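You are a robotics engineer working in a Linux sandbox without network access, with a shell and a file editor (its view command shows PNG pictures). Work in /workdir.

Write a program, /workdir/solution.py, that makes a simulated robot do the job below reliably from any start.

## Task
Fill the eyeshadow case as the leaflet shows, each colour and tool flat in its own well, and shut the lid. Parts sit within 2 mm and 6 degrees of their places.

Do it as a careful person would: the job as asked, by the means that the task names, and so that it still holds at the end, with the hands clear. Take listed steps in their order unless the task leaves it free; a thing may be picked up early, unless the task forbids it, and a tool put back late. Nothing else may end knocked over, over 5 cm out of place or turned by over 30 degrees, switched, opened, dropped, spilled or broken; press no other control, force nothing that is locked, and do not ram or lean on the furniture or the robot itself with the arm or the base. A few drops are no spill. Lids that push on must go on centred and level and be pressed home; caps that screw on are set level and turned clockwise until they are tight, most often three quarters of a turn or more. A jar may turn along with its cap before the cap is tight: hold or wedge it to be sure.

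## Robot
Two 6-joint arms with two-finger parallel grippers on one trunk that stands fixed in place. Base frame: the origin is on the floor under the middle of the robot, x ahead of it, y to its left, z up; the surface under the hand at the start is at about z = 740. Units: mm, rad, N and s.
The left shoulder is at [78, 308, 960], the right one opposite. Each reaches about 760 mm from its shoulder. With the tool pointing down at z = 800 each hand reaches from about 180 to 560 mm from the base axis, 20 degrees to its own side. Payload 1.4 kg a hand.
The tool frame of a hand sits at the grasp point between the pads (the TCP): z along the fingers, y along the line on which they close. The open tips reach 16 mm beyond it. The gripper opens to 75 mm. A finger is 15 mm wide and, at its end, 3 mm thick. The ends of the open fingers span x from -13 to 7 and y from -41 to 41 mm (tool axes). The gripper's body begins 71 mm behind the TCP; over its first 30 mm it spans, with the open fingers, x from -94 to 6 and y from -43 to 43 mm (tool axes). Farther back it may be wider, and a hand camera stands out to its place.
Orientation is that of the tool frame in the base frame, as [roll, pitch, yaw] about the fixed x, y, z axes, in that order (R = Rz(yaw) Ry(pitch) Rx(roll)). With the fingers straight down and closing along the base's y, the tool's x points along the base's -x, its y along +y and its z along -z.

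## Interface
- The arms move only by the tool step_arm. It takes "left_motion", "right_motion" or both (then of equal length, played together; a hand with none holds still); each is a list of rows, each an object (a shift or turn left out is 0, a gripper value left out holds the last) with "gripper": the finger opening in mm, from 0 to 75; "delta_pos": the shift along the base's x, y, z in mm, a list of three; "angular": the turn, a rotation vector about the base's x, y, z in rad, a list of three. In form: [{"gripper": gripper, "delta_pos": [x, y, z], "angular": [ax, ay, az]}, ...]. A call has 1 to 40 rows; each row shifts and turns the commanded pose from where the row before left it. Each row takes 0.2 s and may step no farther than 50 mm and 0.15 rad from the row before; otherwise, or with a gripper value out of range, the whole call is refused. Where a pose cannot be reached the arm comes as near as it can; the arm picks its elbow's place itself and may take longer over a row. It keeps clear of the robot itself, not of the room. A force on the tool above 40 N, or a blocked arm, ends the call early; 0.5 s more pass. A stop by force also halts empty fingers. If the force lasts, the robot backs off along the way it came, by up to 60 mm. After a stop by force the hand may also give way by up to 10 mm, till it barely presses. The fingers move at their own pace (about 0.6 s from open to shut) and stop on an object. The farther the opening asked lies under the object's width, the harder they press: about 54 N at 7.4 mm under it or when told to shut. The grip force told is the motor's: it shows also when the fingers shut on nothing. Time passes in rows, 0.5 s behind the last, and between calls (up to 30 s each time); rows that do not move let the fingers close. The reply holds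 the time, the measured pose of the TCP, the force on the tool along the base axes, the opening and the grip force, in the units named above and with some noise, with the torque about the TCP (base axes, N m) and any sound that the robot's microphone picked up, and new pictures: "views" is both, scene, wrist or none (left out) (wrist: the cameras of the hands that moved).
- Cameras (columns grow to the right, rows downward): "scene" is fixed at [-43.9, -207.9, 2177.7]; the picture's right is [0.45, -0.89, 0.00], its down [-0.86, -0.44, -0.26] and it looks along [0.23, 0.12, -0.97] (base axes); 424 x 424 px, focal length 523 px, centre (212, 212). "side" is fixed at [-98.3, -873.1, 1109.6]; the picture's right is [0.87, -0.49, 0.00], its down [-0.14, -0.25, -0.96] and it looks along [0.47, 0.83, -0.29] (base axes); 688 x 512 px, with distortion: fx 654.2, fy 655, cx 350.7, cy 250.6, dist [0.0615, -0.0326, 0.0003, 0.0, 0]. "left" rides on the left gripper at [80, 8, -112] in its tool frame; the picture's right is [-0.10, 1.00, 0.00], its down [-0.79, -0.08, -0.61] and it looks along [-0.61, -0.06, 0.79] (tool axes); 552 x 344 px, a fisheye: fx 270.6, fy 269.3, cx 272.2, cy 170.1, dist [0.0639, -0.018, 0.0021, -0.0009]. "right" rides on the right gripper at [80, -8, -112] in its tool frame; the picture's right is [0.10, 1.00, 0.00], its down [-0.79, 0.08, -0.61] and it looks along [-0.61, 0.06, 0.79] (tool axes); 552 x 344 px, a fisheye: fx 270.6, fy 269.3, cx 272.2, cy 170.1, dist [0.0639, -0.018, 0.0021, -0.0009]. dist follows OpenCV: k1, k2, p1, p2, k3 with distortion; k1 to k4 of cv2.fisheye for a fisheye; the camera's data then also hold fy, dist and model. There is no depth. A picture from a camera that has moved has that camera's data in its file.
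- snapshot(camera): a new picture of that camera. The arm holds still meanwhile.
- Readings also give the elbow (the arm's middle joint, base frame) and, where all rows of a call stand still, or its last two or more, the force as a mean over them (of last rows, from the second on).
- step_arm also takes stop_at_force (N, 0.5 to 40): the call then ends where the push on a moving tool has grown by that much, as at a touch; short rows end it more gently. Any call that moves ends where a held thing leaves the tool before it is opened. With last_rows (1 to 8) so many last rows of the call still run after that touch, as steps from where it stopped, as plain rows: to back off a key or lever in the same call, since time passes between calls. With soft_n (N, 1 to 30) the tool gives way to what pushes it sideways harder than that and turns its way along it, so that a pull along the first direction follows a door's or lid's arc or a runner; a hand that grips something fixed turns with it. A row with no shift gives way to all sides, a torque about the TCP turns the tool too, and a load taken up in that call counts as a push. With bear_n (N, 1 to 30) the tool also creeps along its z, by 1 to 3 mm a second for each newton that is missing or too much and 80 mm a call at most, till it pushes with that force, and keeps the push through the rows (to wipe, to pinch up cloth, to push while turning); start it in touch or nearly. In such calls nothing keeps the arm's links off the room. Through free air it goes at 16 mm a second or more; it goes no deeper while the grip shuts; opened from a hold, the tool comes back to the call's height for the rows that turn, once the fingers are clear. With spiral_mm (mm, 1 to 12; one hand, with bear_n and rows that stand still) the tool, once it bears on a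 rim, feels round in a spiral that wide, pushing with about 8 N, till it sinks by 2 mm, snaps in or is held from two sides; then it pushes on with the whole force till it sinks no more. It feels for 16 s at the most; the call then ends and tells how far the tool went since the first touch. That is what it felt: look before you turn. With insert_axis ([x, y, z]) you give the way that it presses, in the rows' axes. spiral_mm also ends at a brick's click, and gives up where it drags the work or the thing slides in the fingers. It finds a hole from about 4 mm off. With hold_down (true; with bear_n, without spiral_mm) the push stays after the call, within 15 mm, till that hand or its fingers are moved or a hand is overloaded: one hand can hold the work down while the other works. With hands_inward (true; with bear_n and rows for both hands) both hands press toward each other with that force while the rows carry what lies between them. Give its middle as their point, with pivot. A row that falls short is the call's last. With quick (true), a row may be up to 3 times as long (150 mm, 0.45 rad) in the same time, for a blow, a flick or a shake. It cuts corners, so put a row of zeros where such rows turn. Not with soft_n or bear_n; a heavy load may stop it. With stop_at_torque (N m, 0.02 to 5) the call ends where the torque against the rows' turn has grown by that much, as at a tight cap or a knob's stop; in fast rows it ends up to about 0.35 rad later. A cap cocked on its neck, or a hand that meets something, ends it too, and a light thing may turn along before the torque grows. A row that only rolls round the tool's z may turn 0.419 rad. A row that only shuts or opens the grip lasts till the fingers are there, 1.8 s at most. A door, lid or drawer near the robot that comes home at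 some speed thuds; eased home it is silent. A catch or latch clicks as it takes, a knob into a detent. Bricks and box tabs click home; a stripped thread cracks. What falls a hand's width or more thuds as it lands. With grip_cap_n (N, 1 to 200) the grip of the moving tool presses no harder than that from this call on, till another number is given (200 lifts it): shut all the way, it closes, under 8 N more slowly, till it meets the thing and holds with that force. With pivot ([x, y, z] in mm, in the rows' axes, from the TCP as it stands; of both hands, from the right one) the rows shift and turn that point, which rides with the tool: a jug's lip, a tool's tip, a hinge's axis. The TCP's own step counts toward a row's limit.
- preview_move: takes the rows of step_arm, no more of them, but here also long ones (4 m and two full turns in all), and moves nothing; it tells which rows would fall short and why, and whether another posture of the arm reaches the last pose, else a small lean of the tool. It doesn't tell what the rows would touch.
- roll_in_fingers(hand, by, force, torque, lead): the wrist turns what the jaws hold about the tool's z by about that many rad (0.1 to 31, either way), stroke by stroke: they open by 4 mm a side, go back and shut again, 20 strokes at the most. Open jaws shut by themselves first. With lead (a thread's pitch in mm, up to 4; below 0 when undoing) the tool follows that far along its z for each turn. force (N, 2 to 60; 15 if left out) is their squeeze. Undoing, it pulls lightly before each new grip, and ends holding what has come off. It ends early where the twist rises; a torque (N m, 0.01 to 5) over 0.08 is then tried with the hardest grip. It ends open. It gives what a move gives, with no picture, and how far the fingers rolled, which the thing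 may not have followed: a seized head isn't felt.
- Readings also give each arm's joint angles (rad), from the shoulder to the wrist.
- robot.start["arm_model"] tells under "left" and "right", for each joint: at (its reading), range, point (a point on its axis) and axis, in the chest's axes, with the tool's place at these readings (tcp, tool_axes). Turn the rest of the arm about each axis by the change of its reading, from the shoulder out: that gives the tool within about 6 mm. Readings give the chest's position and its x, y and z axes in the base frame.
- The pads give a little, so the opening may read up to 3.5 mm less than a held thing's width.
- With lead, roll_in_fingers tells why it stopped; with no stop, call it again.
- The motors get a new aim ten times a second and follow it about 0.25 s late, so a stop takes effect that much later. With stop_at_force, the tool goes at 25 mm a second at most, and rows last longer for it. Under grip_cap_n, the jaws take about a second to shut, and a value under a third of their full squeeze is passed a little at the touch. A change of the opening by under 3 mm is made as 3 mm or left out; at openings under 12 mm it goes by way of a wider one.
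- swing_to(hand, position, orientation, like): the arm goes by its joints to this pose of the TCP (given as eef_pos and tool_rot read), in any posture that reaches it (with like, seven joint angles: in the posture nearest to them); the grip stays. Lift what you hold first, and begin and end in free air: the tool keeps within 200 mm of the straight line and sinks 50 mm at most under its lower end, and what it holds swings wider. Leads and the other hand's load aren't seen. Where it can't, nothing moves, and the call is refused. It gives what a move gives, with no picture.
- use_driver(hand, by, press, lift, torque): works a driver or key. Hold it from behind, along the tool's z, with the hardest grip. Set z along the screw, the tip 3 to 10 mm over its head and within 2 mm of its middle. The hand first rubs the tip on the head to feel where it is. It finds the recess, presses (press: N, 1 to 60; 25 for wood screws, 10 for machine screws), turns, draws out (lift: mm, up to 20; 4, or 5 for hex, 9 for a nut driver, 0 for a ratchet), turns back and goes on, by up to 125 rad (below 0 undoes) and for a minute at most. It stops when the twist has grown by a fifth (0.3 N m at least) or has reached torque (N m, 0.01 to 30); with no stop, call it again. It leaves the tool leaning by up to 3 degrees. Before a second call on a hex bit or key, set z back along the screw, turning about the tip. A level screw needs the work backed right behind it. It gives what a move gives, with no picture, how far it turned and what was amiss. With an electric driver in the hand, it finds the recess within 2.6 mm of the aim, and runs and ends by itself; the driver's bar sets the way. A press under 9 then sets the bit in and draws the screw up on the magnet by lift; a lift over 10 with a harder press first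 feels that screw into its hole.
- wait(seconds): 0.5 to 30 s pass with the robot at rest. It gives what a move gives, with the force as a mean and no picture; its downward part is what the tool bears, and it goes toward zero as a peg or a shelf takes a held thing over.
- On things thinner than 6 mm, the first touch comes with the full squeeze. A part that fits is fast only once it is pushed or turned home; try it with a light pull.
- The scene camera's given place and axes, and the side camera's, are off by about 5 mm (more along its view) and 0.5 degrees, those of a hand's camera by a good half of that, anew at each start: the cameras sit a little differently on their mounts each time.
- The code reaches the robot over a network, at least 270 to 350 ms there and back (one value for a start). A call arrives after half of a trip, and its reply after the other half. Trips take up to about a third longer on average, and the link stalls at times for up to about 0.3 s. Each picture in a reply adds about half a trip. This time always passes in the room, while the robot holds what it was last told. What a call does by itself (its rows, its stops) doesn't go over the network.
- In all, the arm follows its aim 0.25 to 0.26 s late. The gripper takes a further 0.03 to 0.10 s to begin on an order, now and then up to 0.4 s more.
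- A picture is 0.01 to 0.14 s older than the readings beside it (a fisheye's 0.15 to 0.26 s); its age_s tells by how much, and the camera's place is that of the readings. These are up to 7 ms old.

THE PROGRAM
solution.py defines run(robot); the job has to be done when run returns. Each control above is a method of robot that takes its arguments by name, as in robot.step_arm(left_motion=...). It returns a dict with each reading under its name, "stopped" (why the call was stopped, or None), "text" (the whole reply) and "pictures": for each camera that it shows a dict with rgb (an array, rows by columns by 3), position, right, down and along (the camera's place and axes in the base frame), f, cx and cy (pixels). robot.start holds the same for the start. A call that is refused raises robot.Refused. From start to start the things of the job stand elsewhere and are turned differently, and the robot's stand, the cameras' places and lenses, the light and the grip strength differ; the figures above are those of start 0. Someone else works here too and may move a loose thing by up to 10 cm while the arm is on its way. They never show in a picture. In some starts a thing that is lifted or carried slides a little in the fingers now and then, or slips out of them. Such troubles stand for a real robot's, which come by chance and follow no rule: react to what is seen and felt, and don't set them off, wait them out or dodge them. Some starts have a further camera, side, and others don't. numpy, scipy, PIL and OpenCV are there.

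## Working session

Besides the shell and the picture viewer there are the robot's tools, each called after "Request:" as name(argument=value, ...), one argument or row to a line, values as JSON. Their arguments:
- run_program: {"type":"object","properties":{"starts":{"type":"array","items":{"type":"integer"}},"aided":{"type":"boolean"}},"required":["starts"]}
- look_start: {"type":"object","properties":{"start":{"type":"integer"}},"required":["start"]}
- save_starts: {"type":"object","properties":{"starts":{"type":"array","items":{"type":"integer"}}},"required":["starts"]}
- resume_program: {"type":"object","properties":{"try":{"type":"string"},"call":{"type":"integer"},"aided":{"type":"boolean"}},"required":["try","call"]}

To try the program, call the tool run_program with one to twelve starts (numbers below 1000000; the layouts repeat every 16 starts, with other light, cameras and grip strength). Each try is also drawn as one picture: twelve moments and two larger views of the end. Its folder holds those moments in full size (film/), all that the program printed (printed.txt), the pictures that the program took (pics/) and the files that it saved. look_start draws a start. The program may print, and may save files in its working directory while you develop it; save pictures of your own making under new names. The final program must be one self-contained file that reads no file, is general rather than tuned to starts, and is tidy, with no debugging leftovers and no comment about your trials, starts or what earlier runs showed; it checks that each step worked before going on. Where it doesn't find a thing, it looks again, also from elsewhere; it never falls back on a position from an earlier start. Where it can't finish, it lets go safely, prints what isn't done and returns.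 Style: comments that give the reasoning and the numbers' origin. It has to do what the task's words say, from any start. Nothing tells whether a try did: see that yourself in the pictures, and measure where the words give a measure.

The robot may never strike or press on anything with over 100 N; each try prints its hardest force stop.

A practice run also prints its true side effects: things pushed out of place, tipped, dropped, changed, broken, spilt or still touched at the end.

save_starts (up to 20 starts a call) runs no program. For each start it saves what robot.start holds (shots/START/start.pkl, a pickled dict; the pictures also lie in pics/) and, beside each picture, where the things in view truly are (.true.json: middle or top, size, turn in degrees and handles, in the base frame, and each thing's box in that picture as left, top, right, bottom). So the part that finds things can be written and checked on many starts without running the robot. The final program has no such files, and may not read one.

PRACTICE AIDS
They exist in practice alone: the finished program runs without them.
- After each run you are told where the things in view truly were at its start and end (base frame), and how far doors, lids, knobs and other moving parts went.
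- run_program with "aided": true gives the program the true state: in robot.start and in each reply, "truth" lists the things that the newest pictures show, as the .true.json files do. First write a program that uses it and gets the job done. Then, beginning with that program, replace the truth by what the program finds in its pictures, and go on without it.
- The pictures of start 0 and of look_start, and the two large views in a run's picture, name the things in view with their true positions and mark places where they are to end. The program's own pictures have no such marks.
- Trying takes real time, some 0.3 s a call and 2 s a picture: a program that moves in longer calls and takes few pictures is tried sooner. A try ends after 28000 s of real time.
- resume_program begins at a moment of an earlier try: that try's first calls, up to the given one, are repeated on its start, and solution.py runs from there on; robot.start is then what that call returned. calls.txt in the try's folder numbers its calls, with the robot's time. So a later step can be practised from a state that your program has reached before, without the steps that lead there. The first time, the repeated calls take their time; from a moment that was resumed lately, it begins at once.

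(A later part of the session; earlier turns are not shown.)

```bash
cd /workdir && wc dev/p*.py && cat dev/p1_core.py dev/p2_model.py
```

```text
  229  1431 10447 dev/p1_core.py
  171  1413  9463 dev/p2_model.py
  196  1355 10833 dev/p3_arm.py
  269  2015 14868 dev/p4_pans.py
   64   528  3582 dev/p5_room.py
  151  1208  8745 dev/p6_move.py
  150  1235  7842 dev/p7_plan.py
  399  2339 19702 dev/p8_job.py
   21    52  1081 dev/prof.py
 1650 11576 86563 total
"""Fill the eyeshadow case as its leaflet shows and shut the lid."""
import cv2
import numpy as np
from scipy import ndimage as ndi
from scipy.spatial.transform import Rotation

cv2.setNumThreads(1)
UP = np.array([0.0, 0.0, 1.0])
HANDS = ("left", "right")
rad = np.radians


# ---------------------------------------------------------------- small geometry

def unit(v):
    v = np.asarray(v, float)
    return v / np.maximum(np.linalg.norm(v, axis=-1, keepdims=True), 1e-12)


def turn(w):
    """Rotation matrix of a rotation vector."""
    return cv2.Rodrigues(np.asarray(w, float))[0]


def turn_of(R):
    """Rotation vector of a rotation matrix."""
    return Rotation.from_matrix(R).as_rotvec()


def wrap(a, period=2 * np.pi):
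    return (a + period / 2) % period - period / 2


def heading(a):
    return np.array([np.cos(a), np.sin(a), 0.0])


def tool_axes(yaw, pitch=0.0):
    """Fingers down, camera toward -heading(yaw); pitch swings the tips ahead along the heading."""
    return turn([0, 0, yaw]) @ turn([0, -pitch, 0]) @ np.diag([-1.0, 1.0, -1.0])


def solve(residual, x, spread, noise, soft, rounds=2):
    """Least squares with a zero-mean prior of the given spread; misfits beyond `soft` count less (Cauchy)."""
    x, prior = np.array(x, float), 1 / np.square(spread)
    for _ in range(rounds):
        r = residual(x)
        J = np.stack([(residual(x + 1e-3 * e) - r) / 1e-3 for e in np.eye(len(x))], 1)
        step = np.zeros(len(x))
        for scale in (4 * soft, 2 * soft, soft, soft, soft):
            w = 1 / (1 + ((r + J @ step) / scale) ** 2) / np.square(noise)
            step = -np.linalg.solve(J.T @ (J * w[:, None]) + np.diag(prior), J.T @ (w * r) + prior * x)
        x += step
    return x


# ---------------------------------------------------------------- pictures

class View:
    """A picture with its lens model and the place (p) and axes (R) of its camera."""

    def __init__(self, picture):
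        self.rgb = np.asarray(picture["rgb"], np.float32)
        self.grey = self.rgb.mean(2)
        self.p = np.array(picture["position"], float)
        u, _, vt = np.linalg.svd(np.array([picture[k] for k in ("right", "down", "along")], float).T)
        self.R = u @ vt
        self.f = np.array([picture["f"], picture.get("fy", picture["f"])], float)
        self.c = np.array([picture["cx"], picture["cy"]], float)
        self.fisheye = picture.get("model") == "fisheye"
        self.k = np.array(picture.get("dist", np.zeros(5)), float)
        self.hidden = np.zeros(self.grey.shape, np.uint8)

    def stretch(self, s):
        """Radial distortion factor for a squared angle (fisheye) or a squared tangent."""
        k = self.k
        if self.fisheye:
            return 1 + s * (k[0] + s * (k[1] + s * (k[2] + s * k[3])))
        return 1 + np.minimum(s, 1) * (k[0] + np.minimum(s, 1) * k[1])

    def pixel(self, X, p=None, R=None):
        d = (np.asarray(X, float) - (self.p if p is None else p)) @ (self.R if R is None else R)
        r = np.hypot(d[..., 0], d[..., 1]) + 1e-9
        t = np.arctan2(r, d[..., 2])
        t = np.minimum(t, 1.7) if self.fisheye else np.tan(np.minimum(t, 1.4))
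        return d[..., :2] * (t * self.stretch(t * t) / r)[..., None] * self.f + self.c

    def ray(self, uv):
        a = (np.asarray(uv, float) - self.c) / self.f
        bent = t = np.linalg.norm(a, axis=-1) + 1e-9
        for _ in range(8):
            t = bent / self.stretch(t * t)
        t = t if self.fisheye else np.arctan(t)
        return np.concatenate([a * (np.sin(t) / bent)[..., None], np.cos(t)[..., None]], -1) @ self.R.T

    def on_level(self, uv, z):
        d = self.ray(uv)
        return self.p + d * ((z - self.p[2]) / np.minimum(d[..., 2], -1e-3))[..., None]

    def sample(self, image, uv):
        uv = np.asarray(uv, np.float32)
        flat = uv.reshape(-1, 2)
        rows = -(-len(flat) // 1024)
        grid = np.resize(flat, (max(rows, 1) * 1024, 2)).reshape(-1, 1024, 2)
        out = cv2.remap(image, grid, None, cv2.INTER_CUBIC, borderMode=cv2.BORDER_REPLICATE)
        return out.reshape(-1, *image.shape[2:])[:len(flat)].reshape(uv.shape[:-1] + image.shape[2:])

    def shows(self, uv, margin=4):
        h, w = self.grey.shape
        u, v = np.round(uv[..., 0]).astype(int), np.round(uv[..., 1]).astype(int)
        inside = (u >= margin) & (u < w - margin) & (v >= margin) & (v < h - margin)
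        return inside & (self.hidden[np.clip(v, 0, h - 1), np.clip(u, 0, w - 1)] == 0)


# ---------------------------------------------------------------- kinematics

class Chain:
    """One arm: a swivel, three parallel pitch joints, a sideways wrist joint and a roll."""
    USED = [0, 1, 3, 4, 5, 6]  # the third of the seven reported joints does not exist on this arm

    def __init__(self, model, chest, axes):
        self.at = np.array(model["at"], float)[self.USED]
        self.range = np.array(model["range"], float)[self.USED]
        self.point = np.array(model["point"], float)[self.USED] @ axes + chest
        self.axis = unit(np.array(model["axis"], float)[self.USED] @ axes)
        self.tcp = np.array(model["tcp"], float) @ axes + chest
        u, _, vt = np.linalg.svd((np.array(model["tool_axes"], float) @ axes).T)
        self.R = u @ vt
        self.base = self.point[0]
        # The last two axes meet in a point that rides with the tool.
        s = np.linalg.lstsq(np.c_[self.axis[4], -self.axis[5]], self.point[5] - self.point[4], rcond=None)[0]
        wrist = self.point[4] + s[0] * self.axis[4]
        self.wrist = (wrist - self.tcp) @ self.R
        self.hand = np.linalg.norm(wrist - self.point[3])
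        self.upper, self.fore = np.linalg.norm(np.diff(self.point[1:4], axis=0), axis=1)
        self.shoulder = np.array([np.linalg.norm((self.point[1] - self.base)[:2]), self.point[1, 2]])
        side = np.cross(UP, unit((wrist - self.base) * [1, 1, 0]))
        self.sense = np.sign([self.axis[0] @ UP, *(self.axis[1:4] @ side),
                              self.axis[4] @ np.cross(side, self.R[:, 2]), self.axis[5] @ self.R[:, 2]])
        self.zero = self.angles(self.tcp, self.R)[0]

    def forward(self, q):
        R, t = np.eye(3), np.zeros(3)
        for point, axis, angle in zip(self.point, self.axis, q - self.at):
            Q = turn(axis * angle)
            R, t = R @ Q, t + R @ (point - Q @ point)
        return R @ self.tcp + t, R @ self.R

    def angles(self, p, R):
        """Link angles for a pose, and by how many mm the stretched arm would outreach it."""
        wrist = p + R @ self.wrist - self.base * [1, 1, 0]
        swivel = np.arctan2(wrist[1], wrist[0])
        x, _, z = (turn([0, 0, -swivel]) @ R).T
        hand = np.arctan2(-z[0], -z[2])
        along = np.array([-np.sin(hand), 0, -np.cos(hand)])
        across = np.array([along[2], 0, -along[0]])
        sideways = np.arctan2(-z[1], z @ along)
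        roll = np.arctan2(x @ np.cross(z, across), x @ across)
        r, h = np.array([np.hypot(*wrist[:2]), wrist[2]]) - self.hand * along[::2] - self.shoulder
        d = np.hypot(r, h)
        a, b = self.upper, self.fore
        elbow = np.arccos(np.clip((d * d - a * a - b * b) / (2 * a * b), -1, 1))
        upper = np.arctan2(r, h) - np.arctan2(b * np.sin(elbow), a + b * np.cos(elbow))
        return np.array([swivel, upper, elbow, hand - upper - elbow, sideways, roll]), a + b - d

    def inverse(self, p, R):
        angles, spare = self.angles(p, R)
        return self.at + (angles - self.zero) * self.sense, spare


# ---------------------------------------------------------------- edges

def trace(start, end, outward, count):
    """Points along a straight edge, as rows of place, direction and the way to its bright side."""
    start, end = np.array(start, float), np.array(end, float)
    share = (np.arange(count)[:, None] + 0.5) / count
    return np.stack(np.broadcast_arrays(start + share * (end - start), unit(end - start), outward), 1)


def across(view, edge):
    """Pixels of edge points and the picture's directions across the edge, toward its bright side."""
    uv = view.pixel(edge[:, 0])
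    n = unit(view.pixel(edge[:, 0] + 0.1 * edge[:, 1]) - uv)[:, ::-1] * [1, -1]
    return uv, n * np.sign(((view.pixel(edge[:, 0] + 0.1 * edge[:, 2]) - uv) * n).sum(1, keepdims=True))


def profiles(view, image, uv, n, reach):
    """The image along each direction in quarter pixels, averaged over three pixels' width."""
    s = np.arange(-reach - 1, reach + 1.01, 0.25)
    t = n[:, ::-1] * [1, -1]
    at = uv[:, None] + n[:, None] * s[:, None]
    return s, sum(view.sample(image, at + k * t[:, None]) for k in (-1, 0, 1)) / 3


def peaks(s, score):
    """Where each row of scores is highest, between samples, and that height (0 if it is at an end)."""
    k = score[:, 4:-4].argmax(1) + 4
    a, b, c = (score[np.arange(len(k)), k + i] for i in (-1, 0, 1))
    return s[k] + 0.125 * (a - c) / np.minimum(a - 2 * b + c, -1e-6), b * (k > 4) * (k < len(s) - 5)


def find_steps(view, edge, reach):
    """The dark-to-bright steps within `reach` pixels of an edge: model points, pixels found, normals."""
    uv, n = across(view, edge)
    seen = view.shows(uv - n * min(reach, 4)) & view.shows(uv + n * min(reach, 4))
    edge, uv, n = edge[seen], uv[seen], n[seen]
    s, grey = profiles(view, view.grey, uv, n, reach)
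    offset, slope = peaks(s, 4 * ndi.gaussian_filter1d(grey, 2.0, axis=1, order=1))
    good = slope > 0.06 * grey.mean(1)
    return edge[good, 0], (uv + n * offset[:, None])[good], n[good]


def match(view, outlines, xs, ys, yaws, gap):
    """The shift and turn of some (image, edge) pairs that best puts dark inside the edges and light outside."""
    shifts = np.array([(x, y, 0) for x in xs for y in ys], np.float32)
    best = (-np.inf,)
    for yaw in yaws:
        score = 0
        for image, edge in outlines:
            uv = [view.pixel((edge[:, 0] + d * edge[:, 2]) @ turn([0, 0, yaw]).T + shifts[:, None]) for d in (-gap, gap)]
            inner, outer = (view.sample(image, at) for at in uv)
            contrast = np.clip((outer - inner) / (np.abs(outer) + 5), -0.4, 0.4) / 0.4
            score = score + (contrast * view.shows(uv[0]) * view.shows(uv[1])).mean(1) / len(outlines)
        best = max(best, (score.max(), yaw, int(score.argmax())))
    return shifts[best[2]].astype(float), best[1], best[0]


def around(middle, span, step):
    return middle + step * np.arange(-(span // step), span // step + 1)


# ---------------------------------------------------------------- the things, as measured in the hand cameras

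# All places are in the case's frame: origin in the middle of its top, x toward the hinge, y to the left.
CASE = np.array([80.4, 134.75])  # half sizes
BOARD = np.array([[-109.5, -342.3], [218.5, 342.3]])  # corners
WELL_Z, REST_Z, BOARD_Z, TABLE_Z = -3.8, -2.3, -7.6, -19.6
RESTS = np.array([[75.0, -259.0], [189.0, -215.0]])  # corners of the patch with the tools' two rows of wooden rests
HEIGHT = 9.0  # of pans and tools alike
LEAFLET, LEAN = (424.0, 304.0), rad(60)


def outside(xy, low, high):
    """Distance of points from a rectangle, below zero inside it."""
    d = np.maximum(low - xy[..., :2], xy[..., :2] - high)
    return np.minimum(d.max(-1), 0) + np.linalg.norm(np.maximum(d, 0), axis=-1)


def ground(xy, grow=0.0):
    """Height of case, board or table under points, with their edges moved out by `grow`."""
    return np.where(outside(xy, -CASE, CASE) < grow, 0.0, np.where(outside(xy, *BOARD) < grow, BOARD_Z, TABLE_Z))


class Shape:
    """A pan: its half sizes, and the outline of the powder, which ends `rim` short of them."""

    tool = False
    # The fingertips stay `bare` over the bottom, so that it can enter the well while it is held; on their way
    # down they are `slack` wider than it.
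    bare, slack = 3.5, 15.0

    def __init__(self, length, width, rim):
        self.round = length == width
        self.half = np.array([length, width]) / 2
        self.face = self.half - rim
        self.moments = self.face / (2 if self.round else np.sqrt(3))
        self.area = self.face.prod() * (np.pi if self.round else 4)
        if self.round:
            out = np.array([heading(a) for a in np.arange(48) * np.pi / 24])
            self.edge = np.stack([out * self.face[0], np.cross(UP, out), out], 1)
            self.corners = out[::2] * self.half[0]
        else:
            sides = []
            for axis in (0, 1):
                for sign in (-1, 1):
                    out, run = sign * np.eye(3)[axis], np.eye(3)[1 - axis] * (self.face[1 - axis] - 2)
                    sides.append(trace(out * self.face[axis] - run, out * self.face[axis] + run, out, 10 + 8 * axis))
            self.edge = np.concatenate(sides)
            self.corners = np.array([[x, y, 0] for x in (-1, 0, 1) for y in (-1, 0, 1) if x or y]) * [*self.half, 0]

    def distance(self, X, p, R):
        """Distance of points from a pan whose face has this pose."""
        local = (X - p) @ R
        side = np.hypot(local[..., 0], local[..., 1]) - self.half[0] if self.round else outside(local, -self.half, self.half)
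        return np.maximum(side, np.abs(local[..., 2] + HEIGHT / 2) - HEIGHT / 2)

    def hull(self, p, R):
        """Points round the top and the bottom of a pan whose face has this pose."""
        return p + np.concatenate([self.corners, self.corners - HEIGHT * UP]) @ R.T


class Stick(Shape):
    """A tool: a round handle and a tip, posed like a long pan that just encloses it, with x toward the tip.

    `handle` gives the radius along the handle, and `tint` the weights of red, green and blue that set it off
    from the board, the case, the wood and its own tip.
    """
    tool = True
    bare, slack = 2.0, 11.0  # the pads must reach well under the axis

    def __init__(self, handle, tint):
        super().__init__(72.5, HEIGHT, 0)
        self.stations, self.radii = np.array(handle, float).T
        self.tint = np.array(tint, np.float32)

    def outline(self, eye):
        """The handle's sides and ends as seen from a place, all in the tool's own frame."""
        x, axis = np.eye(3)[0], -UP * HEIGHT / 2
        toward = unit((eye - axis) * [0, 1, 1])
        aside = np.cross(x, toward)
        rows = [[axis + s * x + way * aside * np.interp(s, self.stations, self.radii), x, way * aside]
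                for way in (-1, 1) for s in np.linspace(self.stations[0] + 2, self.stations[-1] - 2, 16)]
        # The butt shows the far half of its rim to an eye behind it; the tip hides the far half of the other end.
        for k, way, half in ((0, -1, np.sign(eye[0] - self.stations[0])), (-1, 1, 1)):
            for a in np.linspace(-0.55, 0.55, 5):
                out = half * toward * np.cos(a) + aside * np.sin(a)
                rows.append([axis + self.stations[k] * x + self.radii[k] * out, np.cross(x, out), way * x])
        return np.array(rows)

    def tinge(self, view):
        """A picture in which the handle has about 1 and grey things 0, whatever the shade."""
        return cv2.GaussianBlur((view.rgb / view.board) @ self.tint / (view.grey / view.board.mean() + 0.5), (0, 0), 0.8)


ROUND, DEEP = Shape(27, 27, 0.6), Shape(49, 28, 0.65)
TOOLS = {"applicator": Stick([(-36.4, 4.65), (13, 4.75), (19.7, 3.3)], (2.7, -4.5, 1.8)),
         "brush": Stick([(-36.3, 4.2), (10, 4.3), (25, 3.6)], (-1.4, 5.2, -3.8)),
         "pencil": Stick([(-36.3, 4.1), (19.5, 4.1)], (-2.6, 0, 2.6))}

# The leaflet's view from above, row by row from the hinge and from left to right: each row's shape, x and pitch,
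# and each powder's red, green and blue as multiples of the board's grey.
ROWS = [(DEEP, 55.2, 63.45, {"pearl": (1.45, 1.38, 1.27), "champagne": (1.3, 1.07, 0.78), "rose": (1.37, 0.97, 0.98),
                             "bronze": (1.0, 0.62, 0.41)}),
        (ROUND, 11.95, 42.3, {"white": (1.5, 1.49, 1.48), "yellow": (1.42, 1.19, 0.24), "orange": (1.5, 0.76, 0.28),
                              "red": (1.2, 0.27, 0.3), "pink": (1.52, 0.87, 1.14), "purple": (0.68, 0.38, 0.97)}),
        (ROUND, -31.3, 42.3, {"green": (0.47, 0.91, 0.39), "teal": (0.19, 0.93, 0.95), "blue": (0.32, 0.55, 1.15),
                              "grey": (0.84, 0.85, 0.91), "brown": (0.68, 0.44, 0.28), "black": (0.22, 0.21, 0.22)})]
SHAPE = {name: shape for shape, _, _, row in ROWS for name in row} | TOOLS
COLOUR = {name: np.array(colour) for *_, row in ROWS for name, colour in row.items()}
# The leaflet's second step puts in the tools, in the front row with their tips to the right, and the deep pans.
WELL = {name: np.array([x, pitch * ((len(row) - 1) / 2 - k), WELL_Z + HEIGHT])
        for _, x, pitch, row in [(None, -66.0, 84.6, TOOLS), *ROWS] for k, name in enumerate(row)}
# What else has a pan's outline: the bare metal of one that lies face down, and an empty well.
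OTHERS = {"metal": np.array([1.0, 0.98, 0.95]), "well": np.array([0.36, 0.35, 0.36])}


def case_outline(camera):
    """The dark case against the board: a wall that faces the camera shows its foot, the others their top."""
    sides = []
    for axis in (0, 1):
        for sign in (-1, 1):
            out, run = sign * np.eye(3)[axis], np.eye(3)[1 - axis] * (CASE[1 - axis] - 10)
            middle = out * CASE[axis] + UP * BOARD_Z * (camera @ out > CASE[axis])
            sides.append(trace(middle - run, middle + run, out, int(CASE[1 - axis] / 2.5)))
    return np.concatenate(sides)


def frame_outline(corners, count):
    """The edges of a flat four-cornered thing."""
    corners = np.array(corners, float)
    return np.concatenate([trace(a, b, unit((a + b) / 2 - corners.mean(0)), count)
                           for a, b in zip(corners, np.roll(corners, -1, 0))])


def find_station(picture):
    """From the scene camera: the case's place and yaw in the base frame, the leaflet's in the case's, a score."""
    view = View(picture)
    view.p[2] -= 740 - TABLE_Z
    tint = 100 * (view.rgb[..., 0] - view.rgb[..., 2]) / (view.grey + 10)
    # Board and leaflet are grey and white on a table of warm wood.
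    warmth = cv2.GaussianBlur(np.maximum(tint - np.percentile(tint, 10), 0) + 5, (0, 0), 0.8)
    (x0, y0), (x1, y1) = BOARD
    board = frame_outline([[x, y, BOARD_Z] for x, y in ((x0, y0), (x1, y0), (x1, y1), (x0, y1))], 9)
    outlines = [(view.grey, case_outline(np.zeros(3))[::6]), (warmth, board)]
    p, yaw, _ = match(view, outlines, around(450, 230, 12), around(0, 360, 12), around(0, 0.5, 0.07), 12)
    p, yaw, score = match(view, outlines, around(p[0], 16, 2), around(p[1], 16, 2), around(yaw, 0.07, 0.01), 4)
    back = turn([0, 0, -yaw])
    view.p, view.R = back @ (view.p - p), back @ view.R
    top = LEAFLET[1] * np.array([np.cos(LEAN), 0, np.sin(LEAN)])
    sheet = np.array([[0, -1, 0], [0, 1, 0], [0, 1, 0], [0, -1, 0]]) * LEAFLET[0] / 2 + [0 * top, 0 * top, top, top]
    outlines = [(warmth, frame_outline(sheet + UP * TABLE_Z, 12))]
    at, turned, _ = match(view, outlines, around(270, 60, 8), around(0, 120, 8), around(0, 0.4, 0.04), 10)
    at, turned, _ = match(view, outlines, around(at[0], 12, 2), around(at[1], 12, 2), around(turned, 0.05, 0.01), 4)
    return p + UP * (740 - TABLE_Z), yaw, (at, turned), score


def finger_corners(width, side):
    """Corners of one finger in the tool frame: the tip's three, its back's knee and heel, the pad's heel."""
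    corners = [[6.15, 0, 14.4], [6.15, 2.8, 14.4], [-4.3, 0, 14.4], [6.35, 7.47, -12.8], [6.5, 20.7, -45],
               [-53.9, 2.5, -40]]
    return (np.array(corners) + [0, width / 2, 0]) * [1, side, 1]


def finger_outline(width):
    lines = []
    for side in (-1, 1):
        inner, outer, rear, knee, heel, pad = finger_corners(width, side)
        lines += [trace(inner, outer, UP, 7)[2:5], trace(outer, knee, [0, side, 0], 12)[1:],
                  trace(knee, heel, [0, side, 0], 16), trace(rear - [0, 0.8 * side, 0], pad, [0, -side, 0], 26)[5:]]
    return np.concatenate(lines)
```

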